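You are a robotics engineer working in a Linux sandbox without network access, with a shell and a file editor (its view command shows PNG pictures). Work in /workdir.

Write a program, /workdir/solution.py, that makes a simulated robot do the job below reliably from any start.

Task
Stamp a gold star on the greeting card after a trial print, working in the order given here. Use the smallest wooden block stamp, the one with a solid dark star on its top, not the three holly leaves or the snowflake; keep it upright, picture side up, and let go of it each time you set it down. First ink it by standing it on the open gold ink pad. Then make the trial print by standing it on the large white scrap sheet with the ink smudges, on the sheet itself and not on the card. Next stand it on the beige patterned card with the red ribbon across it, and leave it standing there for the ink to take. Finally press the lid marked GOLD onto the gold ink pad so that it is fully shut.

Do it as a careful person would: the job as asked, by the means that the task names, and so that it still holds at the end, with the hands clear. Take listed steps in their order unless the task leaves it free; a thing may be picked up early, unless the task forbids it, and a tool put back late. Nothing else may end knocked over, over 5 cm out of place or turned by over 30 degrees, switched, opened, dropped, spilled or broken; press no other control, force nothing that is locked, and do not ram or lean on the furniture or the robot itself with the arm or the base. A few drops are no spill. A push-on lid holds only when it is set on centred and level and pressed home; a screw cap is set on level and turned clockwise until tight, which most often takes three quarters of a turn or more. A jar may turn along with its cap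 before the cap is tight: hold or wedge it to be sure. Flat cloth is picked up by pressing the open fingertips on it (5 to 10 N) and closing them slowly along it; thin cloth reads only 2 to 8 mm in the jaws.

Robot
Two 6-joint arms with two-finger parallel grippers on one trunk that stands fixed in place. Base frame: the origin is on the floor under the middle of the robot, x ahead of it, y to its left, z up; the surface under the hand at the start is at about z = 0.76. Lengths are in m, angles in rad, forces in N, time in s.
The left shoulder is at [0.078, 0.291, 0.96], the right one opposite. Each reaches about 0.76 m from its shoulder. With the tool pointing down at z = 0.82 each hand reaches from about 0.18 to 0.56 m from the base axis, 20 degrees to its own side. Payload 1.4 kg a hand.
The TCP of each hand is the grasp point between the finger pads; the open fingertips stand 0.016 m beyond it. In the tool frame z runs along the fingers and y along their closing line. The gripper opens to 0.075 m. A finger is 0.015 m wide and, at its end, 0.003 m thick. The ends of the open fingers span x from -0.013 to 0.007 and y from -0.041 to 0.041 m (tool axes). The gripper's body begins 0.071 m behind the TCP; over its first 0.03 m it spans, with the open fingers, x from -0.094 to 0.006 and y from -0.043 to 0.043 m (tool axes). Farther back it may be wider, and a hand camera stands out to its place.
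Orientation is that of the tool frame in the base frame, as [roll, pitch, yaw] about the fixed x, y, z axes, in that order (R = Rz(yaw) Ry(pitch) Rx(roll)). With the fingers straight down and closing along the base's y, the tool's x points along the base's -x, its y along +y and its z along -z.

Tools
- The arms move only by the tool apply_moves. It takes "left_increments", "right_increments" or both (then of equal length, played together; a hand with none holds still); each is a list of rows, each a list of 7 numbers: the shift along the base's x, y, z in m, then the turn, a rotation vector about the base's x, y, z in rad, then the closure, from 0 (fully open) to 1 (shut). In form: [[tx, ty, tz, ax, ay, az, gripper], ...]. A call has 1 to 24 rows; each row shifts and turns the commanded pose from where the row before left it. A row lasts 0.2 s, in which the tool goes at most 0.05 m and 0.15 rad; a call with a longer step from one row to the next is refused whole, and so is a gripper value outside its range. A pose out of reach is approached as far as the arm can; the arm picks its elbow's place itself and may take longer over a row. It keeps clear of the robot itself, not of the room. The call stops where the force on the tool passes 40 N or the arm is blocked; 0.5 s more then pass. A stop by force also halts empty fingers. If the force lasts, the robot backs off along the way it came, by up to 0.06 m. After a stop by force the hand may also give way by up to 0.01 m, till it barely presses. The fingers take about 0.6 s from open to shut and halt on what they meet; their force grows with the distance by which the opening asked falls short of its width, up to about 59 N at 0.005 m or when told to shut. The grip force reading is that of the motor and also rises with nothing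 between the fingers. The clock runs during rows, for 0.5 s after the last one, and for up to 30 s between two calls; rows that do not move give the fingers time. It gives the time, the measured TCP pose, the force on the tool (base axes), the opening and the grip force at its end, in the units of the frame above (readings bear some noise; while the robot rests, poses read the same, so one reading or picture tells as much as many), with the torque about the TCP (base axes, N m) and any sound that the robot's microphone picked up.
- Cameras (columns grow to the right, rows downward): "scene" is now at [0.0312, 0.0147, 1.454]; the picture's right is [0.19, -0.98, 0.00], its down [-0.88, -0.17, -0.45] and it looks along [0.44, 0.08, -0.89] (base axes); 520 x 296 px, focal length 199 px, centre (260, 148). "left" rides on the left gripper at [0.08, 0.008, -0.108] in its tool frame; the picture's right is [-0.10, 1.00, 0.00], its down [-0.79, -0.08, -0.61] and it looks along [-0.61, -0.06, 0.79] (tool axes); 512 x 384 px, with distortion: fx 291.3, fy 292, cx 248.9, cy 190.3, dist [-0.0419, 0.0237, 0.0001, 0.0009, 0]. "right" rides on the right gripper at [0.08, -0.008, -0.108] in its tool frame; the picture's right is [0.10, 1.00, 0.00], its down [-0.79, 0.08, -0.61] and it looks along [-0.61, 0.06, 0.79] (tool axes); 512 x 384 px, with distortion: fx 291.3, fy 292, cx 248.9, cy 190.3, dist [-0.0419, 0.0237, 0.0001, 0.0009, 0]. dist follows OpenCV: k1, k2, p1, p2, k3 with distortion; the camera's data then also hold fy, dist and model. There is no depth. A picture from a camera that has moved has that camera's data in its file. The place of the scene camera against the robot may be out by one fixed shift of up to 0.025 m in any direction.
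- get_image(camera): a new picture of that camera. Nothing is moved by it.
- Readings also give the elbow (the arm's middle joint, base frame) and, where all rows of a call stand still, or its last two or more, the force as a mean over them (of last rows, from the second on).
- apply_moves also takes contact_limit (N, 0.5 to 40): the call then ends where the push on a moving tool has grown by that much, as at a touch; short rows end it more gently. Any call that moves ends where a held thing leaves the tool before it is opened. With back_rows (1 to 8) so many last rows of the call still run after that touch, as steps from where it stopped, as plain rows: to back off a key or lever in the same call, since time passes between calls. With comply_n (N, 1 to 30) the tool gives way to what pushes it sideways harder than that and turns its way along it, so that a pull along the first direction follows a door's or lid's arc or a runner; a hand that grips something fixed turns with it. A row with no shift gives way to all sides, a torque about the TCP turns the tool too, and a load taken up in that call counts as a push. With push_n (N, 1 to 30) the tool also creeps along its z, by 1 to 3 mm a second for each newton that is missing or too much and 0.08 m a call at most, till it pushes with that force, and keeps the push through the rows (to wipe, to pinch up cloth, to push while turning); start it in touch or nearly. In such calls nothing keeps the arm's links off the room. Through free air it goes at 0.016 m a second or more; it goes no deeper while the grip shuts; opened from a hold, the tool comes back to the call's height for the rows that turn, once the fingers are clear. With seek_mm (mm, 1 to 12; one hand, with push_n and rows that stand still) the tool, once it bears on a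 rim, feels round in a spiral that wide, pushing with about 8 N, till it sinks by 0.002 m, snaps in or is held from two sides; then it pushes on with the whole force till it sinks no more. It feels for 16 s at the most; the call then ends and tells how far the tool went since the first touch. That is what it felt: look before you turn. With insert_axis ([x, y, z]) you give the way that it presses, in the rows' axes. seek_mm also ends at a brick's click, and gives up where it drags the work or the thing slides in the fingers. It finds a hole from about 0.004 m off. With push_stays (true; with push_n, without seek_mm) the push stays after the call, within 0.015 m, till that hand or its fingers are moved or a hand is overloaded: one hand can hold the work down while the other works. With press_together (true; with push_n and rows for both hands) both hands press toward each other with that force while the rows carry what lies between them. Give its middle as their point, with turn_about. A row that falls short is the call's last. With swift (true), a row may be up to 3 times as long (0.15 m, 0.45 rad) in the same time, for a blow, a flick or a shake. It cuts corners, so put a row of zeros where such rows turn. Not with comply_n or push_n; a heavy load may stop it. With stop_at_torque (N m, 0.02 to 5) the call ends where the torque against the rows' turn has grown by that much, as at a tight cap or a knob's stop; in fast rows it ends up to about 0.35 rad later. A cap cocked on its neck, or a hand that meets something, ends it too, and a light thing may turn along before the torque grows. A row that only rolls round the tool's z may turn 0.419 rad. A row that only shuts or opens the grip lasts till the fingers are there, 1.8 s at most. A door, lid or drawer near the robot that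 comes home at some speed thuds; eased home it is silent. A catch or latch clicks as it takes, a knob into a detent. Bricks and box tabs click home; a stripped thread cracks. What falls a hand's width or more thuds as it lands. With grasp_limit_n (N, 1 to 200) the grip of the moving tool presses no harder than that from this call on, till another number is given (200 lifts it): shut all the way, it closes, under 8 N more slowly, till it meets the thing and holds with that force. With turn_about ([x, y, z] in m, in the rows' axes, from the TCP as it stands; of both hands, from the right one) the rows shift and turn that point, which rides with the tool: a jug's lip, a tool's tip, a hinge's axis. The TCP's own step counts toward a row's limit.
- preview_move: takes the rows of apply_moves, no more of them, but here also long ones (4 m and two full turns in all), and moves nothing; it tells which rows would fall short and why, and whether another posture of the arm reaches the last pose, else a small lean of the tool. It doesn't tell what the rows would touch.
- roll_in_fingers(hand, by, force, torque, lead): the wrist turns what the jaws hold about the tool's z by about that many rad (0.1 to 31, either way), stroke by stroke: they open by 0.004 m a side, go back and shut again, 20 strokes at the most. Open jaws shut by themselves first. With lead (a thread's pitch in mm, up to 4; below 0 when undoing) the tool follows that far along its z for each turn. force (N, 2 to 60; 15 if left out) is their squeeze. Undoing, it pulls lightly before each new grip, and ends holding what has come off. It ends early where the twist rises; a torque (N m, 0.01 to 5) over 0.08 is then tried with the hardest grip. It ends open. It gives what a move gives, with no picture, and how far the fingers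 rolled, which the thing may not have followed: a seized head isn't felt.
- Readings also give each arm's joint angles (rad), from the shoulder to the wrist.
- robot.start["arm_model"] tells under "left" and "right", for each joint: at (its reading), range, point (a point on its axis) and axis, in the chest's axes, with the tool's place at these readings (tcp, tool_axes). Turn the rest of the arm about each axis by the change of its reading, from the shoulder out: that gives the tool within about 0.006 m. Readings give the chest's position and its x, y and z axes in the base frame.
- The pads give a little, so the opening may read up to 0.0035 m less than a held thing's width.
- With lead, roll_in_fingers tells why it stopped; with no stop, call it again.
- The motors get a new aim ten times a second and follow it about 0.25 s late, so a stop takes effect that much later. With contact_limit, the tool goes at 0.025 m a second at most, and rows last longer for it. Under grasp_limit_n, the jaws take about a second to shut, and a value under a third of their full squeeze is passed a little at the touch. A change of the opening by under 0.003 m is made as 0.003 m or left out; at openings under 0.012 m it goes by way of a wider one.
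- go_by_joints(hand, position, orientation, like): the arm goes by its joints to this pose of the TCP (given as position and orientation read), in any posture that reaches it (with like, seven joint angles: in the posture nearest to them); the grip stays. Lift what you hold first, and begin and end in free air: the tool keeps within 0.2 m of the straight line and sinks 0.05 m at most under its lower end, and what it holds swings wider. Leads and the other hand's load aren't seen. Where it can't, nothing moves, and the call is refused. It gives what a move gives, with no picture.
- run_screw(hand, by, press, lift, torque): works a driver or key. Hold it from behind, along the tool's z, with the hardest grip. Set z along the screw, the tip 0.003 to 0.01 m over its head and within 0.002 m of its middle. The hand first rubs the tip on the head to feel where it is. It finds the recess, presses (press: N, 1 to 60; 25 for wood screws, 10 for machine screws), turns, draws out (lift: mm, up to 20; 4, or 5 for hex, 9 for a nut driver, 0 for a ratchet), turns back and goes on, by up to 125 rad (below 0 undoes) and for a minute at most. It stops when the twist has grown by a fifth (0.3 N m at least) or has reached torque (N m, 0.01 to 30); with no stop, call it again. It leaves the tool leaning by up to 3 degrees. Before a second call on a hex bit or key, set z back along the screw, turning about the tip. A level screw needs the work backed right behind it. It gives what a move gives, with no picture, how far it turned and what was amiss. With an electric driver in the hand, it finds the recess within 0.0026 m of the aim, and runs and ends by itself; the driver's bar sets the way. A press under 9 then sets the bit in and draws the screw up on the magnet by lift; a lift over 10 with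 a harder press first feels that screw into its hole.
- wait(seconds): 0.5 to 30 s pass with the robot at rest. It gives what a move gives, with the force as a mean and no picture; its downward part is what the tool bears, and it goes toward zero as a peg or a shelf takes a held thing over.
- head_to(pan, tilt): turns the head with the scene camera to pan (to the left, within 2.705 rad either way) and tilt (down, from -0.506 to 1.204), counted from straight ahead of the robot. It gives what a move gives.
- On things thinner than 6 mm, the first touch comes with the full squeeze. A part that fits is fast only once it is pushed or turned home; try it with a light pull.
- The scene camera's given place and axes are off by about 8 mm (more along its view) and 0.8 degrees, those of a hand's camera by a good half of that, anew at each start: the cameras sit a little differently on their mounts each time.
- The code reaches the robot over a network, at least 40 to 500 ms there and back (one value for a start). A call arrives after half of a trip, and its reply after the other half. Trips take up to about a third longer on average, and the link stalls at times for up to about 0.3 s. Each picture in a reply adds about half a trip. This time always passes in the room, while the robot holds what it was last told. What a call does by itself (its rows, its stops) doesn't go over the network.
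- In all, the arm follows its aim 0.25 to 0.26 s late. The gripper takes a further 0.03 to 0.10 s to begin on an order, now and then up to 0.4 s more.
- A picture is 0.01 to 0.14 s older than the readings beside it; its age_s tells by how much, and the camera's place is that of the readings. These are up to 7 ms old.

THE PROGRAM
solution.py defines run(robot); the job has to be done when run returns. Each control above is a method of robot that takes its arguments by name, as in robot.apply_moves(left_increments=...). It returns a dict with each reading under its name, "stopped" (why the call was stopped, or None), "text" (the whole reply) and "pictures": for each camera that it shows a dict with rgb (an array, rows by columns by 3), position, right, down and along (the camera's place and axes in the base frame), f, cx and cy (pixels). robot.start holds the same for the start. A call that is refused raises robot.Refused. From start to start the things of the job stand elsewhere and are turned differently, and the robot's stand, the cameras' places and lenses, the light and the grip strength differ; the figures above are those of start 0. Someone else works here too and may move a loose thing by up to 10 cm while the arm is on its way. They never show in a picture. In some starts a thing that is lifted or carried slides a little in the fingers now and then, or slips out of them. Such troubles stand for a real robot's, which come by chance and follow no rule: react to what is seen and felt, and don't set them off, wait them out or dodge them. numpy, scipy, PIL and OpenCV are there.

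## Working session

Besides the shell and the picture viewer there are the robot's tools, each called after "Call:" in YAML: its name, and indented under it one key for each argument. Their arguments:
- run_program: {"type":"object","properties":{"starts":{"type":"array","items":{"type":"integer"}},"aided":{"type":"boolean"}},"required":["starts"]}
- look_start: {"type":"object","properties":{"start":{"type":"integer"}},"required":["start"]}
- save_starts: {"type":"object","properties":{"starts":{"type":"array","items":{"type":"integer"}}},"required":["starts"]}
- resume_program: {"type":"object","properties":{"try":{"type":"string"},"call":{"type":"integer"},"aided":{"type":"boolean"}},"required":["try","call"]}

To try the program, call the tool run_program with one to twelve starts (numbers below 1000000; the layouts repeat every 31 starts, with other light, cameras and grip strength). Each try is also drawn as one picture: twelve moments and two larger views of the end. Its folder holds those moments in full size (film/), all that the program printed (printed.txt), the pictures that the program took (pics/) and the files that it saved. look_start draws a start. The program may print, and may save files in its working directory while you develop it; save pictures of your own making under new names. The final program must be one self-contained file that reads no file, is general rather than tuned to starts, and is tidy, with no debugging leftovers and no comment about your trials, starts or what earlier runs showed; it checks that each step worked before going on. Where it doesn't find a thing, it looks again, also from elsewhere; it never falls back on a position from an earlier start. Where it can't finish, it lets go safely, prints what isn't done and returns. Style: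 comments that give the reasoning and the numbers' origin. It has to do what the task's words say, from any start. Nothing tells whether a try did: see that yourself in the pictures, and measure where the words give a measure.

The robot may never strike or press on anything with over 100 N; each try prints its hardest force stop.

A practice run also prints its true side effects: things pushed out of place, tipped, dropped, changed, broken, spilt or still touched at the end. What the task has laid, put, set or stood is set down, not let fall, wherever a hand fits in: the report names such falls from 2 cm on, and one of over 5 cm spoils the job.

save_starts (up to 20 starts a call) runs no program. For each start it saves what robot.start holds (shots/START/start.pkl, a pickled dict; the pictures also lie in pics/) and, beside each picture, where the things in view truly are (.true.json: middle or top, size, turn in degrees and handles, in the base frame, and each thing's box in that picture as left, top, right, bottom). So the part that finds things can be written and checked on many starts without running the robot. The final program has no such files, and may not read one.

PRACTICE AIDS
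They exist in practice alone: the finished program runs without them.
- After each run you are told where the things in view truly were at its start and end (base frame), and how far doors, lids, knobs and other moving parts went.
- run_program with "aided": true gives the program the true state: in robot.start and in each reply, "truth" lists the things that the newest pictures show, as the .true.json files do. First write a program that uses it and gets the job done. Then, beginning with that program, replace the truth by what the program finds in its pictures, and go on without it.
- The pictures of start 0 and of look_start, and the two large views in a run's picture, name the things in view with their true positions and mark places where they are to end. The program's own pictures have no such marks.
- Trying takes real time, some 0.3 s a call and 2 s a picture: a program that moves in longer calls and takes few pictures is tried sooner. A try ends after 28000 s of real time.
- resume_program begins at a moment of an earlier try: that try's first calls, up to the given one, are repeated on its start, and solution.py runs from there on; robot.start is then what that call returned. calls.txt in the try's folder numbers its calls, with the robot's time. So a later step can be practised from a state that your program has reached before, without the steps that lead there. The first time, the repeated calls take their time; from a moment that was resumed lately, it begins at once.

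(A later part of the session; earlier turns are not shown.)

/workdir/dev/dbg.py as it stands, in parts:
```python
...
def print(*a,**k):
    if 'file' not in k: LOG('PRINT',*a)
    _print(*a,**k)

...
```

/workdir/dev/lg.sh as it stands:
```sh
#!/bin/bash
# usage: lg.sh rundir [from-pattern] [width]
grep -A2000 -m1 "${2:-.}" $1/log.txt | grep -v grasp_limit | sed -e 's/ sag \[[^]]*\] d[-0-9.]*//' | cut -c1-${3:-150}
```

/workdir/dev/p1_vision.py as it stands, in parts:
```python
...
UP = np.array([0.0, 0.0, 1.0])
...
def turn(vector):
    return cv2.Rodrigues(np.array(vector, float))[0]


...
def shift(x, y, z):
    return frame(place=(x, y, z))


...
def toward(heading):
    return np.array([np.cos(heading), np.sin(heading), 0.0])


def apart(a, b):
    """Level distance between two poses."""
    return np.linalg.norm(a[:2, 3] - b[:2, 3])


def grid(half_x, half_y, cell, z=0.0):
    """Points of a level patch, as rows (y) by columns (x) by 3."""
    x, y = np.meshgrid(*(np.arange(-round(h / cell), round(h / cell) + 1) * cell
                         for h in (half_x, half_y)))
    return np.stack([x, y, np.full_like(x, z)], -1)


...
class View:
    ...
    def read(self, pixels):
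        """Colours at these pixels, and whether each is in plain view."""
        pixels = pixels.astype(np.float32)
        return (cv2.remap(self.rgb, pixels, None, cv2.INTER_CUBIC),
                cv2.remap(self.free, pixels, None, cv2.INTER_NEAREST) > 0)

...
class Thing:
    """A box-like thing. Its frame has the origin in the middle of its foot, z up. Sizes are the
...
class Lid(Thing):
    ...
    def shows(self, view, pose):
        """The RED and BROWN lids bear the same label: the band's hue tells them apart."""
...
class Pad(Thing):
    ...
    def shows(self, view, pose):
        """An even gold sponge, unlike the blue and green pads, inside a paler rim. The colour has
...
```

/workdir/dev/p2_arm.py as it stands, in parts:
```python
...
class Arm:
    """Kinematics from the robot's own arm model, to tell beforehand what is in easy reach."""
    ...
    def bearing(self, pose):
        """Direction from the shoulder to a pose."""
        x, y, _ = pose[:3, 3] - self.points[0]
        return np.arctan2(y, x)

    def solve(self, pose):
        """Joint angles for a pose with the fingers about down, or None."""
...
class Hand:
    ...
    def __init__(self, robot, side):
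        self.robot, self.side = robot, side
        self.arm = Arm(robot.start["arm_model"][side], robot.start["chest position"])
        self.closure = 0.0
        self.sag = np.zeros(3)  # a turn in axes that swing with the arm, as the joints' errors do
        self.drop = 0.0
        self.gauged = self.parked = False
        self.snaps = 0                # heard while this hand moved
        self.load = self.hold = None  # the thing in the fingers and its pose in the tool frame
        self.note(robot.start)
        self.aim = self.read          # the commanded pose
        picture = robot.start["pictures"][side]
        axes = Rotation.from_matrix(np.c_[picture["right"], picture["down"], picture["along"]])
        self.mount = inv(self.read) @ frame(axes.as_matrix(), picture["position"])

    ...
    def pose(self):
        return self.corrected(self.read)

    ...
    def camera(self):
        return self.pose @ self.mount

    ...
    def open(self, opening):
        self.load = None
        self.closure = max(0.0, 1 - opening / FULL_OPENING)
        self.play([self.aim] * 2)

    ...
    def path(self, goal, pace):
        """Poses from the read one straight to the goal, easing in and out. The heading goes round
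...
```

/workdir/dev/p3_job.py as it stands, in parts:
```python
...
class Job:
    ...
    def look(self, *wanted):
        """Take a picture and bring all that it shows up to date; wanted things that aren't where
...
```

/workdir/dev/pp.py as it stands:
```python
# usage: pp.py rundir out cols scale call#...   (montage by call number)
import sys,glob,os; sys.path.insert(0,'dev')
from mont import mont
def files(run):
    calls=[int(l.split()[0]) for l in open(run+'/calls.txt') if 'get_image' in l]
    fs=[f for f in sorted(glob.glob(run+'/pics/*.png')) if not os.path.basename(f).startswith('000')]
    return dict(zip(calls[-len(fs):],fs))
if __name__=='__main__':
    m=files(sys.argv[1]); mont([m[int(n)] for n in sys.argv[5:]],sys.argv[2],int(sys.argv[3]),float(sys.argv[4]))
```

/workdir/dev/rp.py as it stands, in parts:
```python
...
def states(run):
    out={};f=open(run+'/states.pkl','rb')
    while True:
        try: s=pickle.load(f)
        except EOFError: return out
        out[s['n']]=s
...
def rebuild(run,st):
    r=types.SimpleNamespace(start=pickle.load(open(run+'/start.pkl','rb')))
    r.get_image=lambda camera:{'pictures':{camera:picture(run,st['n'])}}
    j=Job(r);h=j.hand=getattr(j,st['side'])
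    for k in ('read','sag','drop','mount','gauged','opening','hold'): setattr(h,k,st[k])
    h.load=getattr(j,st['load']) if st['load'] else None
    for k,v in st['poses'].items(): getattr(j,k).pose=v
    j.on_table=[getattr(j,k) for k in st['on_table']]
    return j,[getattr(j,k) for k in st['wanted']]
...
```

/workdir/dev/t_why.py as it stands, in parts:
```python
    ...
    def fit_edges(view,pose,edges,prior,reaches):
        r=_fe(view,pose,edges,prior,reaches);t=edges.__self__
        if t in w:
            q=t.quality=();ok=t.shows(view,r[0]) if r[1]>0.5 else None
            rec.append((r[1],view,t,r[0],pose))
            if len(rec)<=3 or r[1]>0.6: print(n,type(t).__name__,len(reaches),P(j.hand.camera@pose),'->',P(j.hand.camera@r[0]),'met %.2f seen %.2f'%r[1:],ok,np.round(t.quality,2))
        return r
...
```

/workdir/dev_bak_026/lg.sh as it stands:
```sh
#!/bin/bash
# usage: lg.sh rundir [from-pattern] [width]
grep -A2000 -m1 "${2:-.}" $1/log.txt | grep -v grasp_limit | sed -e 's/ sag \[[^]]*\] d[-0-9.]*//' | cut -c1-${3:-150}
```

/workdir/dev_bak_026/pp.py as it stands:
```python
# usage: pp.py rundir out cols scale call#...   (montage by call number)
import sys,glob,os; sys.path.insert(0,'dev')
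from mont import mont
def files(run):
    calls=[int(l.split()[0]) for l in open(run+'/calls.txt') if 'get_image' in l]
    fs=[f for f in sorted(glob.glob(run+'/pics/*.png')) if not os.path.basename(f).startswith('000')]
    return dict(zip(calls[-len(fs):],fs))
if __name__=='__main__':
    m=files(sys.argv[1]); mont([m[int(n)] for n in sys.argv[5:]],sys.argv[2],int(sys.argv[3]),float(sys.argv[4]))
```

```bash
cd /workdir; ls runs | tail -40 | tr '\n' ' '; ls runs/037_start3; head -20 runs/037_start3/calls.txt
```

```text
018_start4 019_start1 019_start15 019_start2 019_start21 019_start6 019_start8 020_start8 021_start8 022_start8 023_start8 024_start8 025_start8 026_start15 026_start22 026_start24 026_start5 026_start8 026_start9 027_start15 028_start15 029_start15 030_start15 031_start15 032_start15 033_start15 034_start22 035_start8 036_start2 036_start24 036_start5 036_start8 037_start0 037_start1 037_start10 037_start11 037_start3 037_start4 037_start6 037_start7 calls.txt
film
film.png
log.txt
pics
printed.txt
solution.py
start.pkl
states.pkl
1 1.7 s apply_moves
2 4.4 s apply_moves
3 4.7 s get_image
4 6.7 s apply_moves
5 9.4 s apply_moves
6 9.7 s get_image
7 11.7 s apply_moves
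8 15.1 s apply_moves
9 17.6 s apply_moves
10 17.9 s get_image
11 32.5 s get_image
12 34.7 s apply_moves
13 34.9 s get_image
14 37.5 s get_image
15 42.5 s apply_moves
16 42.8 s get_image
17 44.7 s get_image
18 46.9 s apply_moves
19 47.1 s get_image
20 52.7 s apply_moves
```

```bash
cd /workdir && cat > dev/t_back.py <<'E'
import glob
exec(open('dev/rp.py').read())
rows=[]
for run in sorted(glob.glob('runs/03[67]_*')+glob.glob('runs/026_*')):
    try: S=states(run)
    except Exception as e: continue
    st0=pickle.load(open(run+'/start.pkl','rb'))
    arms={s:Arm(st0['arm_model'][s],st0['chest position']) for s in('left','right')}
    ns=sorted(S)
    for a,b,c in zip(ns,ns[1:],ns[2:]):
        A,B,C=S[a],S[b],S[c]
        if c-b!=2 or b-a>4 or b-a<2 or len({A['side'],B['side'],C['side']})>1 or not(B['ok'] and C['ok']): continue
        if B['wanted']!=C['wanted'] or len(B['wanted'])!=1 or B['wanted'][0]=='blank' or B['load']!=C['load']: continue
        k=B['wanted'][0];arm=arms[B['side']]
        q=[arm.solve(s['read']) for s in (A,B,C)]
        if any(x is None for x in q): continue
        d=(C['after'][k]-B['after'][k])[:3,3]
        if np.linalg.norm(d)>0.012: continue
        br=arm.bearing(C['read']);d=turn(UP*-br)@d
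        r=np.linalg.norm((C['read'][:3,3]-arm.points[0])[:2])
        rows.append((run[5:],c,k,q[1]-q[0],q[2]-q[1],d,r,turn(UP*-br)@(C['read']-B['read'])[:3,3]))
print(len(rows))
pickle.dump(rows,open('dev/back.pkl','wb'))
import matplotlib;matplotlib.use('Agg');import matplotlib.pyplot as plt
f,ax=plt.subplots(2,3,figsize=(15,9))
P0=np.array([r[3] for r in rows]);D=np.array([r[4] for r in rows]);E=np.array([r[5] for r in rows]);R=np.array([r[6] for r in rows]);M=np.array([r[7] for r in rows])
ax[0,0].scatter(D[:,0].clip(-.06,.06),E[:,1]/R,c=np.sign(P0[:,0])*(abs(P0[:,0])>0.008),cmap='coolwarm',s=12);ax[0,0].set_title('tangential rad vs dq1')
for i,j in enumerate((1,2,3)):
    a=ax.flat[1+i];a.scatter(D[:,j].clip(-.1,.1),E[:,0]*1000,c=np.sign(P0[:,j])*(abs(P0[:,j])>0.008),cmap='coolwarm',s=12);a.set_title('radial vs dq%d'%(j+1))
ax[1,1].scatter(M[:,2]*1000,E[:,0]*1000,s=12);ax[1,1].set_title('radial vs dz')
ax[1,2].scatter(M[:,0]*1000,E[:,0]*1000,s=12);ax[1,2].set_title('radial vs dr')
for a in ax.flat:a.grid()
plt.tight_layout();plt.savefig('view/back.png',dpi=70)
E
python3 dev/t_back.py
```

```text
237Traceback (most recent call last):
  File "/workdir/dev/t_back.py", line 24, in <module>
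    import matplotlib;matplotlib.use('Agg');import matplotlib.pyplot as plt
    ^^^^^^^^^^^^^^^^^
ModuleNotFoundError: No module named 'matplotlib'
```

```bash
cd /workdir && cat > dev/plot.py <<'E'
import cv2,numpy as np
def scat(x,y,c=None,title='',w=460,h=340):
    im=np.full((h,w,3),255,np.uint8);x=np.array(x,float);y=np.array(y,float)
    x0,x1=x.min(),x.max();y0,y1=y.min(),y.max()
    X=lambda v:int(40+(v-x0)/(x1-x0+1e-12)*(w-50));Y=lambda v:int(h-25-(v-y0)/(y1-y0+1e-12)*(h-50))
    cv2.line(im,(X(0),0),(X(0),h),(200,200,200));cv2.line(im,(0,Y(0)),(w,Y(0)),(200,200,200))
    for i in range(len(x)):
        col=(0,0,0) if c is None or c[i]==0 else (0,0,255) if c[i]>0 else (255,0,0)
        cv2.circle(im,(X(x[i]),Y(y[i])),2,col,-1)
    T=lambda s,p:cv2.putText(im,s,p,0,0.42,(0,0,0),1)
    T(title,(60,12));T('%.3g'%x0,(35,h-5));T('%.3g'%x1,(w-45,h-5));T('%.3g'%y0,(0,h-25));T('%.3g'%y1,(0,25))
    return im
def save(ims,name,cols=3):
    while len(ims)%cols: ims.append(ims[0]*0)
    cv2.imwrite(name,np.vstack([np.hstack(ims[i:i+cols]) for i in range(0,len(ims),cols)]))
E
cat > dev/t_back2.py <<'E'
import sys,pickle;sys.path.insert(0,'dev')
from plot import *
rows=pickle.load(open('dev/back.pkl','rb'))
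P0=np.array([r[3] for r in rows]);D=np.array([r[4] for r in rows]);E=np.array([r[5] for r in rows]);R=np.array([r[6] for r in rows]);M=np.array([r[7] for r in rows])
ims=[scat(D[:,0].clip(-.04,.04),E[:,1]/R,np.sign(P0[:,0])*(abs(P0[:,0])>0.008),'tangential rad vs dq1 (red: prev +)')]
for j in (1,2,3): ims.append(scat(D[:,j].clip(-.15,.15),E[:,0]*1000,np.sign(P0[:,j])*(abs(P0[:,j])>0.008),'radial vs dq%d'%(j+1)))
ims+=[scat(M[:,2]*1000,E[:,0]*1000,None,'radial vs dz'),scat(M[:,0]*1000,E[:,0]*1000,None,'radial vs dr')]
save(ims,'view/back.png')
E
python3 dev/t_back2.py
```

```text
(no output)
```

View /workdir/view/back.png

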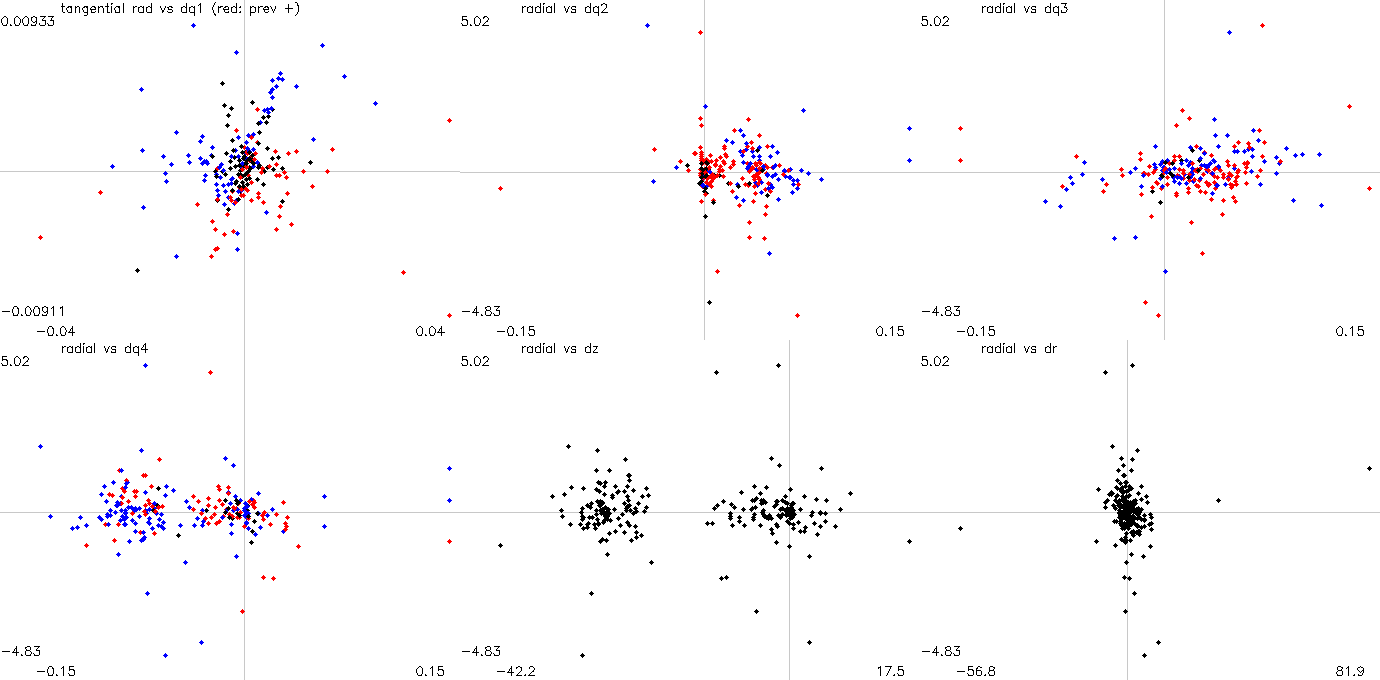

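```bash
cd /workdir && cat > dev/t_back3.py <<'E'
import glob
exec(open('dev/rp.py').read())
ws=np.arange(0,0.0061,0.001);tot=[]
for run in sorted(glob.glob('runs/03[67]_*')+glob.glob('runs/026_*')):
    S=states(run)
    st0=pickle.load(open(run+'/start.pkl','rb'))
    arms={s:Arm(st0['arm_model'][s],st0['chest position']) for s in('left','right')}
    ns=sorted(S);res=[];sl=np.zeros(len(ws));q=None;prev=None
    for n in ns:
        C=S[n];arm=arms[C['side']];q1=arm.solve(C['read'])
        if q1 is None: prev=None;continue
        new=sl if q is None else np.clip(sl+q1[0]-q[0],-ws,ws)
        B=prev
        if B is not None and n-B['n']==2 and B['side']==C['side'] and B['ok'] and C['ok'] and B['wanted']==C['wanted'] and len(B['wanted'])==1 and B['wanted'][0]!='blank' and B['load']==C['load'] and abs(q1[0]-q[0])<0.05:
            k=B['wanted'][0];d=turn(UP*-arm.bearing(C['read']))@(C['after'][k]-B['after'][k])[:3,3]
            r=np.linalg.norm((C['read'][:3,3]-arm.points[0])[:2])
            if np.linalg.norm(d)<0.012: res.append(d[1]-(new-sl)*r)
        sl,q,prev=new,q1,C
    res=np.array(res)*1000;tot+=list(res)
    print(run[5:],len(res),np.sqrt((res**2).mean(0)),np.abs(res).max(0))
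print(np.sqrt((np.array(tot)**2).mean(0)),np.mean(np.abs(tot),0))
E
python3 dev/t_back3.py
```

```text
026_start15 13 [1.   0.62 0.64 0.9  1.17 1.46 1.76] [2.16 1.06 1.52 2.65 3.78 4.91 6.04]
026_start22 11 [0.88 0.46 0.37 0.41 0.53 0.72 0.8 ] [1.71 0.85 0.68 0.68 1.14 2.   2.29]
026_start24 3 [1.88 1.36 0.91 0.65 0.81 1.24 1.74] [3.06 2.08 1.11 1.11 1.11 1.83 2.8 ]
026_start5 4 [1.17 1.17 1.17 1.17 1.17 1.17 1.17] [2.28 2.28 2.28 2.28 2.28 2.28 2.28]
026_start8 12 [1.39 1.03 0.77 0.7  0.79 1.04 1.37] [3.04 2.22 2.22 2.22 2.22 2.28 3.3 ]
026_start9 11 [1.08 0.93 0.82 0.79 0.79 0.79 0.79] [2.44 2.09 2.09 2.09 2.09 2.09 2.09]
036_start2 15 [1.64 1.32 1.11 1.03 1.04 1.1  1.16] [3.25 2.9  2.9  2.9  2.9  2.9  2.9 ]
036_start24 13 [1.31 0.8  0.52 0.62 0.75 0.93 1.07] [2.75 1.73 0.91 1.45 1.66 1.73 2.59]
036_start5 11 [0.92 0.8  0.87 0.91 0.92 0.92 0.92] [1.81 1.81 1.92 1.99 1.99 1.99 1.99]
036_start8 22 [1.   0.89 0.88 0.87 0.99 1.16 1.24] [2.8  2.56 3.39 3.4  3.4  3.4  3.4 ]
037_start0 11 [0.75 0.39 0.34 0.34 0.34 0.34 0.39] [1.52 0.74 0.74 0.74 0.74 0.74 0.74]
037_start1 13 [1.2  1.   0.91 0.9  0.95 1.02 1.12] [3. 3. 3. 3. 3. 3. 3.]
037_start10 12 [0.69 0.57 0.7  0.91 1.19 1.44 1.66] [1.45 1.32 1.6  1.67 2.51 3.35 4.19]
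037_start11 16 [1.22 1.26 1.38 1.59 1.79 1.86 1.94] [3.89 3.89 3.89 4.12 4.81 4.81 4.81]
037_start3 20 [1.31 0.81 0.51 0.52 0.67 0.67 0.67] [2.62 1.73 1.26 1.26 1.87 1.87 1.87]
037_start4 35 [0.9  0.79 0.76 0.78 0.81 0.93 1.11] [2.49 1.95 2.43 2.52 2.52 2.52 3.19]
037_start6 9 [0.83 0.43 0.51 0.73 0.79 0.79 0.79] [1.67 0.82 1.18 1.86 1.86 1.86 1.86]
037_start7 29 [1.02 1.07 1.16 1.24 1.31 1.38 1.49] [2.92 2.59 3.49 4.4  4.78 4.78 4.78]
[1.11 0.91 0.86 0.91 1.01 1.12 1.24] [0.8  0.64 0.56 0.57 0.64 0.72 0.78]
```

```bash
cd /workdir && cat > dev/t_padstat.py <<'E'
import glob,sys
exec(open('dev/rp.py').read())
out=[]
def fit(self,view,pose,prior,expected):
    wide=(14,9,6,4,2.5,2)
    starts=[(pose,(5,3,2,2)),(pose,wide)]
    if expected: starts+=[(pose@shift(*0.009*toward(a)),wide) for a in np.arange(6)*np.pi/3]
    for start,reaches in starts:
        f,met,seen=fit_edges(view,start,self.edges,prior,reaches)
        if met>0.68 and seen>0.18:
            self.quality=();self.shows(view,f)
            if len(self.quality)==5:
                w=j.hand.camera@f
                if not any(o[1]==n and o[0]==run and apart(o[3],w)<0.001 for o in out[-12:]): out.append((run,n,expected,w,st['after']['pad'],st['ok'],met,seen,*self.quality,st['load']))
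    return Thing.fit(self,view,pose,prior,expected)
Pad.fit=fit
for run in sys.argv[2:]:
    for n,st in states(run).items():
        if st['wanted']!=['pad']: continue
        j,w=rebuild(run,st)
        try: j.look(*w)
        except Trouble: pass
pickle.dump(out,open(sys.argv[1],'wb'))
E
(python3 dev/t_padstat.py dev/ps1.pkl runs/037_* &  python3 dev/t_padstat.py dev/ps2.pkl runs/036_* runs/026_* ; wait)
python3 - <<'E'
import pickle,numpy as np,os
os.chdir('/workdir')
o=pickle.load(open('dev/ps1.pkl','rb'))+pickle.load(open('dev/ps2.pkl','rb'))
print(len(o))
good=[]
for r in o:
    run,n,ex,w,a,ok,*q,load=r
    d=np.linalg.norm((w-a)[:3,3])*1000
    if ok and d<1.5 and not('026_start24' in run and 28<=n<=32):
        good.append(q)
        if q[0]<0.85 or q[4]<0.8 or q[5]<0.85 or q[6]<0.7: print('good',run[5:],n,ex,load,np.round(q,2))
    else: print('  ??',run[5:],n,ex,ok,load,'d %.1f'%d,np.round(q,2))
print(len(good),np.percentile(good,[0,5,50,100],axis=0).round(2))
E
```

```text
291
  ?? 037_start0 30 True True stamp d 6.5 [0.8  0.77 0.6  0.65 0.92 0.71 0.85]
  ?? 037_start0 30 True True stamp d 1.9 [1.   0.76 0.61 0.63 0.93 1.   0.87]
  ?? 037_start0 30 True True stamp d 6.4 [0.83 0.79 0.58 0.64 0.79 0.44 0.81]
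  ?? 037_start0 32 True True stamp d 14.8 [0.69 0.75 0.61 0.64 0.89 0.8  0.5 ]
good 037_start0 40 True None [0.84 0.84 0.57 0.63 0.91 1.   0.83]
  ?? 037_start0 103 True False None d 2.9 [0.87 0.89 0.22 0.54 0.59 0.83 0.73]
  ?? 037_start0 105 True False None d 3.7 [0.86 0.82 0.25 0.51 0.67 0.82 0.79]
  ?? 037_start0 107 True True None d 9.4 [0.74 0.84 0.47 0.62 0.78 0.36 0.7 ]
  ?? 037_start0 107 True True None d 5.8 [0.91 0.93 0.47 0.62 0.88 1.   0.74]
  ?? 037_start0 114 True True None d 5.2 [0.91 0.94 0.57 0.64 0.94 1.   0.86]
  ?? 037_start0 130 True True lid d 2.2 [1.   0.35 0.61 0.64 0.96 1.   0.85]
  ?? 037_start0 132 True True lid d 2.3 [1.   0.3  0.6  0.65 0.95 1.   0.87]
  ?? 037_start0 132 True True lid d 5.7 [0.96 0.34 0.59 0.63 0.93 0.44 0.77]
  ?? 037_start1 17 True True None d 7.1 [0.75 1.   0.57 0.65 0.78 0.59 0.79]
  ?? 037_start1 36 True True stamp d 2.1 [0.99 0.76 0.61 0.64 0.95 1.   0.87]
  ?? 037_start1 36 True True stamp d 6.6 [0.91 0.8  0.6  0.64 0.9  0.68 0.84]
  ?? 037_start1 38 True True stamp d 4.3 [0.81 0.67 0.59 0.64 0.85 0.68 0.88]
  ?? 037_start1 38 True True stamp d 6.8 [0.91 0.76 0.59 0.64 0.89 0.65 0.82]
  ?? 037_start1 46 True True None d 8.1 [0.73 1.   0.55 0.65 0.62 0.59 0.57]
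  ?? 037_start1 46 True True None d 6.3 [0.87 0.83 0.57 0.62 0.84 0.71 0.8 ]
  ?? 037_start1 121 True True None d 3.7 [0.74 1.   0.43 0.64 0.86 1.   0.81]
  ?? 037_start1 132 True True None d 2.9 [1.   0.89 0.59 0.63 0.94 1.   0.87]
  ?? 037_start1 148 True True lid d 6.9 [0.8  0.36 0.65 0.64 0.82 0.37 0.3 ]
  ?? 037_start1 150 True True lid d 6.8 [0.81 0.35 0.63 0.65 0.81 0.33 0.31]
  ?? 037_start10 36 True True stamp d 2.7 [0.88 0.72 0.66 0.61 0.92 0.6  0.83]
  ?? 037_start10 36 True True stamp d 14.9 [0.72 0.71 0.65 0.63 0.88 0.47 0.82]
  ?? 037_start10 36 True True stamp d 7.1 [0.84 0.74 0.61 0.64 0.75 0.58 0.52]
  ?? 037_start10 38 True True stamp d 7.4 [0.87 0.72 0.6  0.64 0.75 0.59 0.5 ]
  ?? 037_start10 46 True True None d 7.4 [0.75 0.67 0.55 0.64 0.67 0.63 0.15]
  ?? 037_start10 116 True False None d 11.7 [0.84 0.99 0.25 0.53 0.62 0.61 0.76]
  ?? 037_start10 116 False False None d 243.0 [0.69 0.64 0.37 0.26 0.17 0.74 1.55]
  ?? 037_start10 118 True False None d 13.3 [0.9  0.94 0.26 0.54 0.7  0.62 0.8 ]
  ?? 037_start10 120 True True None d 4.8 [0.93 0.87 0.47 0.64 0.87 1.   0.75]
  ?? 037_start10 143 True True lid d 2.9 [0.83 0.32 0.65 0.64 0.87 0.56 0.87]
  ?? 037_start10 145 True True lid d 3.6 [0.86 0.28 0.64 0.63 0.94 0.35 0.78]
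  ?? 037_start11 10 True True None d 1.7 [1.   0.71 0.55 0.66 0.94 1.   0.89]
  ?? 037_start11 16 True True None d 3.2 [0.95 0.73 0.56 0.64 0.92 1.   0.88]
  ?? 037_start11 33 True True stamp d 2.0 [0.99 0.77 0.57 0.65 0.91 1.   0.89]
  ?? 037_start11 33 True True stamp d 15.0 [0.79 0.79 0.47 0.65 0.82 0.61 0.75]
  ?? 037_start11 123 True True None d 4.5 [0.68 1.   0.27 0.58 0.65 0.74 0.68]
  ?? 037_start11 123 True True None d 1.6 [0.72 1.   0.29 0.56 0.71 0.75 0.68]
  ?? 037_start11 134 True True None d 3.9 [0.9  0.83 0.56 0.67 0.92 1.   0.87]
  ?? 037_start11 150 True True lid d 7.9 [1.   0.24 0.63 0.68 0.74 1.   0.51]
good 037_start11 150 True lid [0.76 0.24 0.63 0.68 0.8  0.88 0.81]
  ?? 037_start11 152 True True lid d 10.4 [0.77 0.39 0.62 0.66 0.69 0.35 0.09]
  ?? 037_start11 154 True False lid d 1.0 [1.   0.25 0.66 0.67 0.82 1.   0.55]
  ?? 037_start3 31 True True stamp d 3.2 [0.69 0.75 0.61 0.67 0.92 0.61 0.82]
  ?? 037_start3 31 True True stamp d 2.2 [1.   0.71 0.62 0.64 0.94 1.   0.85]
  ?? 037_start3 33 True True stamp d 6.4 [0.68 0.73 0.57 0.63 0.76 0.56 0.5 ]
  ?? 037_start3 106 True False None d 11.3 [0.95 0.6  0.23 0.58 0.54 0.86 0.74]
  ?? 037_start3 108 True False None d 7.5 [0.88 0.77 0.26 0.53 0.67 0.87 0.79]
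  ?? 037_start3 110 True True None d 2.2 [0.99 0.83 0.49 0.63 0.88 1.   0.76]
  ?? 037_start3 119 True True None d 5.1 [0.99 1.   0.58 0.64 0.95 1.   0.86]
  ?? 037_start3 133 True True lid d 3.0 [0.95 0.23 0.55 0.63 0.93 0.38 0.82]
  ?? 037_start3 133 True True lid d 6.3 [0.72 0.25 0.54 0.65 0.69 0.35 0.05]
  ?? 037_start3 135 True True lid d 3.1 [0.93 0.25 0.53 0.62 0.94 0.41 0.84]
  ?? 037_start4 32 True True stamp d 20.8 [0.69 0.71 0.48 0.7  0.64 0.23 0.08]
  ?? 037_start4 32 True True stamp d 8.0 [0.79 0.68 0.58 0.65 0.64 0.34 0.07]
  ?? 037_start4 34 True True stamp d 5.4 [1.   0.68 0.63 0.64 0.92 1.   0.85]
  ?? 037_start4 34 True True stamp d 6.6 [0.69 0.69 0.6  0.65 0.62 0.25 0.06]
  ?? 037_start4 115 False False None d 231.2 [0.7  0.63 0.37 0.25 0.16 0.76 1.11]
  ?? 037_start4 117 True False None d 28.7 [0.76 1.   0.2  0.54 0.65 0.52 0.78]
  ?? 037_start4 119 False True None d 234.8 [0.71 0.38 0.34 0.81 0.96 1.   0.77]
  ?? 037_start4 119 False True None d 5.8 [0.94 0.97 0.43 0.6  0.87 1.   0.8 ]
  ?? 037_start4 126 True True None d 1.9 [0.99 0.97 0.64 0.64 0.94 1.   0.86]
  ?? 037_start4 141 True True lid d 13.2 [0.7  0.22 0.57 0.63 0.44 0.63 0.09]
  ?? 037_start6 10 True False None d 4.8 [0.91 0.55 0.56 0.67 0.96 1.   0.88]
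  ?? 037_start6 10 True False None d 2.4 [0.9  0.56 0.56 0.67 0.96 1.   0.88]
  ?? 037_start6 10 False False None d 232.7 [0.73 0.62 0.02 0.47 0.73 0.   1.25]
  ?? 037_start6 10 False False None d 235.5 [0.77 0.57 0.03 0.49 0.47 0.   1.15]
  ?? 037_start6 34 True True stamp d 7.5 [0.74 0.74 0.62 0.64 0.9  0.7  0.85]
  ?? 037_start6 36 True True stamp d 7.5 [0.8  0.71 0.61 0.66 0.88 0.68 0.84]
  ?? 037_start6 45 True True None d 7.8 [0.7  0.71 0.58 0.64 0.63 0.52 0.54]
  ?? 037_start6 45 True True None d 8.1 [0.81 0.66 0.58 0.63 0.86 0.76 0.84]
  ?? 037_start6 45 True True None d 21.1 [0.82 0.62 0.43 0.69 0.63 0.35 0.16]
good 037_start6 121 True None [0.72 1.   0.29 0.58 0.76 0.88 0.73]
  ?? 037_start6 132 True True None d 1.8 [0.98 0.73 0.58 0.64 0.93 1.   0.85]
  ?? 037_start6 146 True True lid d 8.0 [0.69 0.43 0.63 0.64 0.84 0.59 0.54]
  ?? 037_start6 148 True True lid d 8.1 [0.68 0.38 0.64 0.62 0.83 0.55 0.39]
  ?? 037_start7 30 True True stamp d 5.3 [0.97 0.74 0.6  0.67 0.93 0.71 0.86]
  ?? 037_start7 113 True False None d 3.6 [0.91 0.74 0.25 0.55 0.62 0.9  0.69]
  ?? 037_start7 115 True True None d 3.2 [0.86 0.85 0.27 0.55 0.72 0.89 0.74]
  ?? 037_start7 131 True False lid d 4.0 [1.   0.33 0.72 0.65 0.7  1.   0.26]
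  ?? 037_start7 131 True False lid d 19.2 [0.74 0.28 0.39 0.5  0.46 0.68 0.48]
  ?? 037_start7 133 True False lid d 4.2 [1.   0.33 0.71 0.64 0.7  1.   0.26]
  ?? 037_start7 133 True False lid d 13.4 [0.73 0.29 0.43 0.58 0.47 0.63 0.42]
  ?? 037_start7 141 True True lid d 7.9 [0.81 0.28 0.57 0.66 0.89 0.81 0.61]
good 037_start7 141 True lid [0.9  0.28 0.6  0.6  0.9  1.   0.67]
  ?? 037_start7 143 True False lid d 8.9 [0.88 0.22 0.22 0.43 0.35 0.92 0.22]
  ?? 037_start7 143 True False lid d 9.8 [1.   0.24 0.51 0.66 0.33 0.92 0.1 ]
  ?? 037_start7 146 True False lid d 9.0 [1.   0.28 0.53 0.65 0.45 0.8  0.11]
  ?? 037_start7 146 True False lid d 11.6 [0.77 0.29 0.64 0.59 0.52 0.83 0.16]
  ?? 037_start7 152 True False lid d 28.6 [0.78 0.48 0.41 0.7  0.75 0.78 0.49]Traceback (most recent call last):
  File "<stdin>", line 8, in <module>
TypeError: unsupported operand type(s) for -: 'float' and 'NoneType'
```

```bash
cd /workdir && dev/lg.sh runs/037_start7 "PLAN the GOLD" 190 | head -70
```

```text
PLAN the GOLD lid -> the gold ink pad: left lean 0.52 take 271 set -89 fwd 0.000
 #123 l tips [373.3 -13.5  58.5] h-89 OK Lid [373.4 -14.6 0.0 y90.9 t0.0] q[1.0, 0.99, 0.65, 0.64] 
  closed in 0.050 off [ 0.1 -1.1 -3.8]
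 #125 l tips [371.2 -14.9  24.6] h-89 OK Lid [373.1 -15.0 0.0 y90.9 t0.0] q[1.0, 1.0, 0.55, 0.62] 
  closed in 0.022 off [ 1.9 -0.1  2.1]
  closed in 0.000 off [-1.1  0.2 -2. ]
 #128 l tips [374.1 -15.4   6.8] h-89 OK  load [373.9 -15.6 -0.4 y91.3 t0.1] hold [ 5.5 -0.2 22.4] q[0.98, 0.85, 0.48, 0.6]
 #131 l tips [481.7 -14.8  47.5] h-90 MISS Pad [482.5 -10.1 0.2 y90.8 t1.0] q[0.36, 0.38] load [481.5 -15.0 40.3 y90.5 t0.4] hold [ 5.5 -0.2 22.3] q[0.98, 0.86, 0.47, 0.59]
 #133 l tips [482.1 -14.9  48. ] h-90 MISS Pad [482.5 -10.1 0.2 y90.8 t1.0] q[0.09, 0.45] load [481.9 -15.0 40.8 y90.4 t0.5] hold [ 5.5 -0.3 22.3] q[0.98, 0.86, 0.47, 0.6]
 #135 l tips [479.8  43.9  44.3] h-90 MISS Pad [482.5 -10.1 0.2 y90.8 t1.0] q[0.44, 0.67] load [479.5 43.6 37.0 y90.5 t0.1] hold [ 5.4 -0.3 22.5] q[0.97, 0.86, 0.45, 0.6]
 #137 l tips [479.7  94.7  45.5] h-90 MISS Pad [482.5 -10.1 0.2 y90.8 t1.0] q[0.29, 0.47] load [479.5 94.9 38.4 y90.3 t0.2] hold [ 5.7 -0.2 22.1] q[0.94, 0.85, 0.46, 0.62]
 #139 l tips [411.8  26.7  46.4] h-89 MISS Pad [482.5 -10.1 0.2 y90.8 t1.0] q[0.39, 0.62] load [411.7 26.9 39.3 y90.5 t0.2] hold [ 5.7 -0.1 22.1] q[0.99, 0.85, 0.47, 0.59]
 #141 l tips [486.2 -76.3  54.5] h-90 OK Pad [474.5 -11.2 -5.2 y91.3 t0.3] q[0.9, 0.28, 0.6, 0.6, 0.9, 1.0, 0.67] load [486.2 -76.4 47.3 y90.3 t1.2] hold [ 5.6 -0.1 22.2] q[0.98, 0.85, 0.5, 
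 #143 l tips [468.9 -13.1  37.8] h-89 MISS Pad [474.5 -11.2 -5.2 y91.3 t0.3] q[0.32, 0.39] load [468.5 -13.2 30.5 y91.4 t1.0] hold [ 5.4 -0.3 22.5] q[0.95, 0.85, 0.46, 0.59]
 #146 l tips [469.4 -14.8  42.6] h-89 MISS Pad [474.5 -11.2 -5.2 y91.3 t0.3] q[0.05, 0.6] load [469.0 -15.0 35.3 y91.3 t0.7] hold [ 5.4 -0.3 22.4] q[0.95, 0.85, 0.47, 0.59]
 #148 l tips [466.1  46.3  42.5] h-89 MISS Pad [474.5 -11.2 -5.2 y91.3 t0.3] q[0.42, 0.62] load [465.8 46.2 35.2 y91.3 t1.1] hold [ 5.4 -0.3 22.5] q[0.95, 0.85, 0.44, 0.58]
 #150 l tips [465.5  95.3  44.2] h-89 MISS Pad [474.5 -11.2 -5.2 y91.3 t0.3] q[0.28, 0.42] load [465.3 95.5 37.1 y91.3 t1.0] hold [ 5.7 -0.2 22.1] q[0.92, 0.85, 0.45, 0.59]
 #152 l tips [531.8  30.9  36.4] h-89 MISS Pad [474.5 -11.2 -5.2 y91.3 t0.3] q[0.19, 0.74] load [531.4 31.3 29.3 y91.3 t2.8] hold [ 5.7 -0.2 22. ] q[0.87, 0.85, 0.43, 0.58]
 #154 l tips [389.9  31.9  36.3] h-89 MISS Pad [474.5 -11.2 -5.2 y91.3 t0.3] q[0.11, 0.92] load [389.4 31.9 29.1 y91.5 t2.3] hold [ 5.4 -0.3 22.4] q[0.99, 0.85, 0.47, 0.59]
 #156 l tips [474.3 -76.7  49.7] h-89 MISS Pad [474.5 -11.2 -5.2 y91.3 t0.3] q[0.14, 0.69] load [474.1 -76.8 42.5 y91.2 t0.3] hold [ 5.5 -0.2 22.3] q[0.92, 0.86, 0.49, 0.6]
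PRINT Beginning again: the gold ink pad is no longer where it was.
  landed foot z 15.3
DONE set_down
DONE recover
 #164 l tips [379.  -20.9 113.2] h-46 OK Lid [380.5 -17.2 13.8 y89.3 t12.9] q[1.0, 1.0, 0.62, 0.63] 
        TRUE lid-pad [16.2 10.8] dyaw -4 tilt 14 z [0.76, 0.793] pad [0.359, -0.02] 92.0
 #166 l tips [380.4 -19.7 112.4] h-45 OK Lid [382.6 -16.8 14.5 y89.6 t12.8] q[1.0, 1.0, 0.63, 0.63] 
        TRUE lid-pad [16.3 10.6] dyaw -4 tilt 14 z [0.76, 0.793] pad [0.359, -0.02] 92.0
PLAN the GOLD lid -> the gold ink pad: left lean 0.42 take 270 set -89 fwd 0.000
 #168 l tips [382.1 -16.7 110.4] h-45 OK Lid [382.1 -15.8 13.3 y89.6 t12.9] q[1.0, 1.0, 0.61, 0.62] 
        TRUE lid-pad [16.3 10.5] dyaw -4 tilt 14 z [0.76, 0.793] pad [0.359, -0.02] 92.0
PLAN the GOLD lid -> the gold ink pad: left lean 0.42 take 270 set -89 fwd 0.000
 #170 l tips [382.7 -16.7 110.1] h-45 OK Lid [381.9 -16.0 13.8 y89.7 t12.9] q[1.0, 1.0, 0.61, 0.63] 
        TRUE lid-pad [16.4 10.5] dyaw -4 tilt 14 z [0.76, 0.793] pad [0.359, -0.02] 92.0
PLAN the GOLD lid -> the gold ink pad: left lean 0.42 take 270 set -89 fwd 0.000
 #174 l tips [382.7 -16.5  68. ] h-90 OK Lid [377.4 -8.4 19.4 y90.6 t14.0] q[1.0, 0.99, 0.14, 0.45] 
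        TRUE lid-pad [ 3.9 19. ] dyaw -4 tilt 14 z [0.76, 0.793] pad [0.359, -0.02] 92.0
 #176 l tips [378.3  -8.5  71.4] h-89 MISS Lid [377.4 -8.4 19.4 y90.6 t14.0] q[0.28, 1.0] 
        TRUE lid-pad [ 4.2 19. ] dyaw -4 tilt 14 z [0.76, 0.793] pad [0.359, -0.02] 92.0
PRINT Beginning again: the GOLD lid is no longer where it was.
DONE recover
 #179 l tips [379.   -8.  112.1] h-44 OK Lid [381.0 -16.5 13.1 y89.3 t13.0] q[1.0, 1.0, 0.62, 0.62] 
        TRUE lid-pad [16.4 10.3] dyaw -4 tilt 14 z [0.76, 0.793] pad [0.359, -0.02] 92.0
 #181 l tips [381.8 -16.1 111. ] h-45 OK Lid [379.8 -17.6 13.2 y89.2 t13.0] q[1.0, 1.0, 0.61, 0.63] 
        TRUE lid-pad [16.4 10.5] dyaw -4 tilt 14 z [0.76, 0.793] pad [0.359, -0.02] 92.0
PLAN the GOLD lid -> the gold ink pad: left lean 0.42 take 269 set -89 fwd 0.000
 #183 l tips [380.1 -17.7 111.3] h-45 OK Lid [380.2 -17.5 13.4 y89.2 t13.0] q[1.0, 1.0, 0.62, 0.62] 
        TRUE lid-pad [16.3 10.5] dyaw -4 tilt 14 z [0.76, 0.793] pad [0.359, -0.02] 92.0
PLAN the GOLD lid -> the gold ink pad: left lean 0.42 take 269 set -89 fwd 0.000
 #185 l tips [381.4 -17.8 110.6] h-45 OK Lid [381.5 -16.6 13.6 y89.5 t13.0] q[1.0, 1.0, 0.62, 0.63] 
        TRUE lid-pad [16.3 10.5] dyaw -4 tilt 14 z [0.76, 0.793] pad [0.359, -0.02] 92.0
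PLAN the GOLD lid -> the gold ink pad: left lean 0.42 take 269 set -89 fwd 0.000
 #189 l tips [381.6 -17.1  68.2] h-91 MISS Lid [381.5 -16.6 13.6 y89.5 t13.0] q[0.38, 1.0] 
        TRUE lid-pad [ 3.7 19.1] dyaw -4 tilt 14 z [0.76, 0.793] pad [0.359, -0.02] 92.0
PRINT Beginning again: the GOLD lid is no longer where it was.
DONE recover
 #192 l tips [382.8 -16.2 112. ] h-45 OK Lid [381.1 -16.9 13.4 y89.4 t12.8] q[1.0, 1.0, 0.61, 0.63] 
        TRUE lid-pad [16.3 10.5] dyaw -4 tilt 14 z [0.76, 0.793] pad [0.359, -0.02] 92.0
 #194 l tips [381.6 -16.5 110.6] h-44 OK Lid [380.4 -17.4 13.8 y89.4 t12.9] q[1.0, 1.0, 0.61, 0.62] 
        TRUE lid-pad [16.4 10.4] dyaw -4 tilt 14 z [0.76, 0.793] pad [0.359, -0.02] 92.0
PLAN the GOLD lid -> the gold ink pad: left lean 0.42 take 269 set -89 fwd 0.000
 #196 l tips [379.6 -16.3 107.4] h-45 OK Lid [380.1 -17.4 13.7 y89.3 t12.9] q[1.0, 1.0, 0.62, 0.63] 
        TRUE lid-pad [16.3 10.6] dyaw -4 tilt 14 z [0.76, 0.793] pad [0.359, -0.02] 92.0
PLAN the GOLD lid -> the gold ink pad: left lean 0.42 take 269 set -89 fwd 0.000
 #198 l tips [379.4 -16.6 108. ] h-45 OK Lid [379.7 -17.0 12.5 y89.3 t13.0] q[1.0, 1.0, 0.62, 0.63] 
        TRUE lid-pad [16.3 10.6] dyaw -4 tilt 14 z [0.76, 0.793] pad [0.359, -0.02] 92.0
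PLAN the GOLD lid -> the gold ink pad: left lean 0.42 take 269 set -89 fwd 0.000
 #202 l tips [381.4 -17.6  68.6] h-91 OK Lid [377.3 -8.6 19.9 y90.7 t14.0] q[0.8, 0.98, 0.14, 0.56] 
        TRUE lid-pad [ 3.7 19.1] dyaw -4 tilt 14 z [0.76, 0.793] pad [0.359, -0.02] 92.0
 #204 l tips [378.4 -10.5  72.1] h-89 MISS Lid [377.3 -8.6 19.9 y90.7 t14.0] q[0.24, 1.0] 
```

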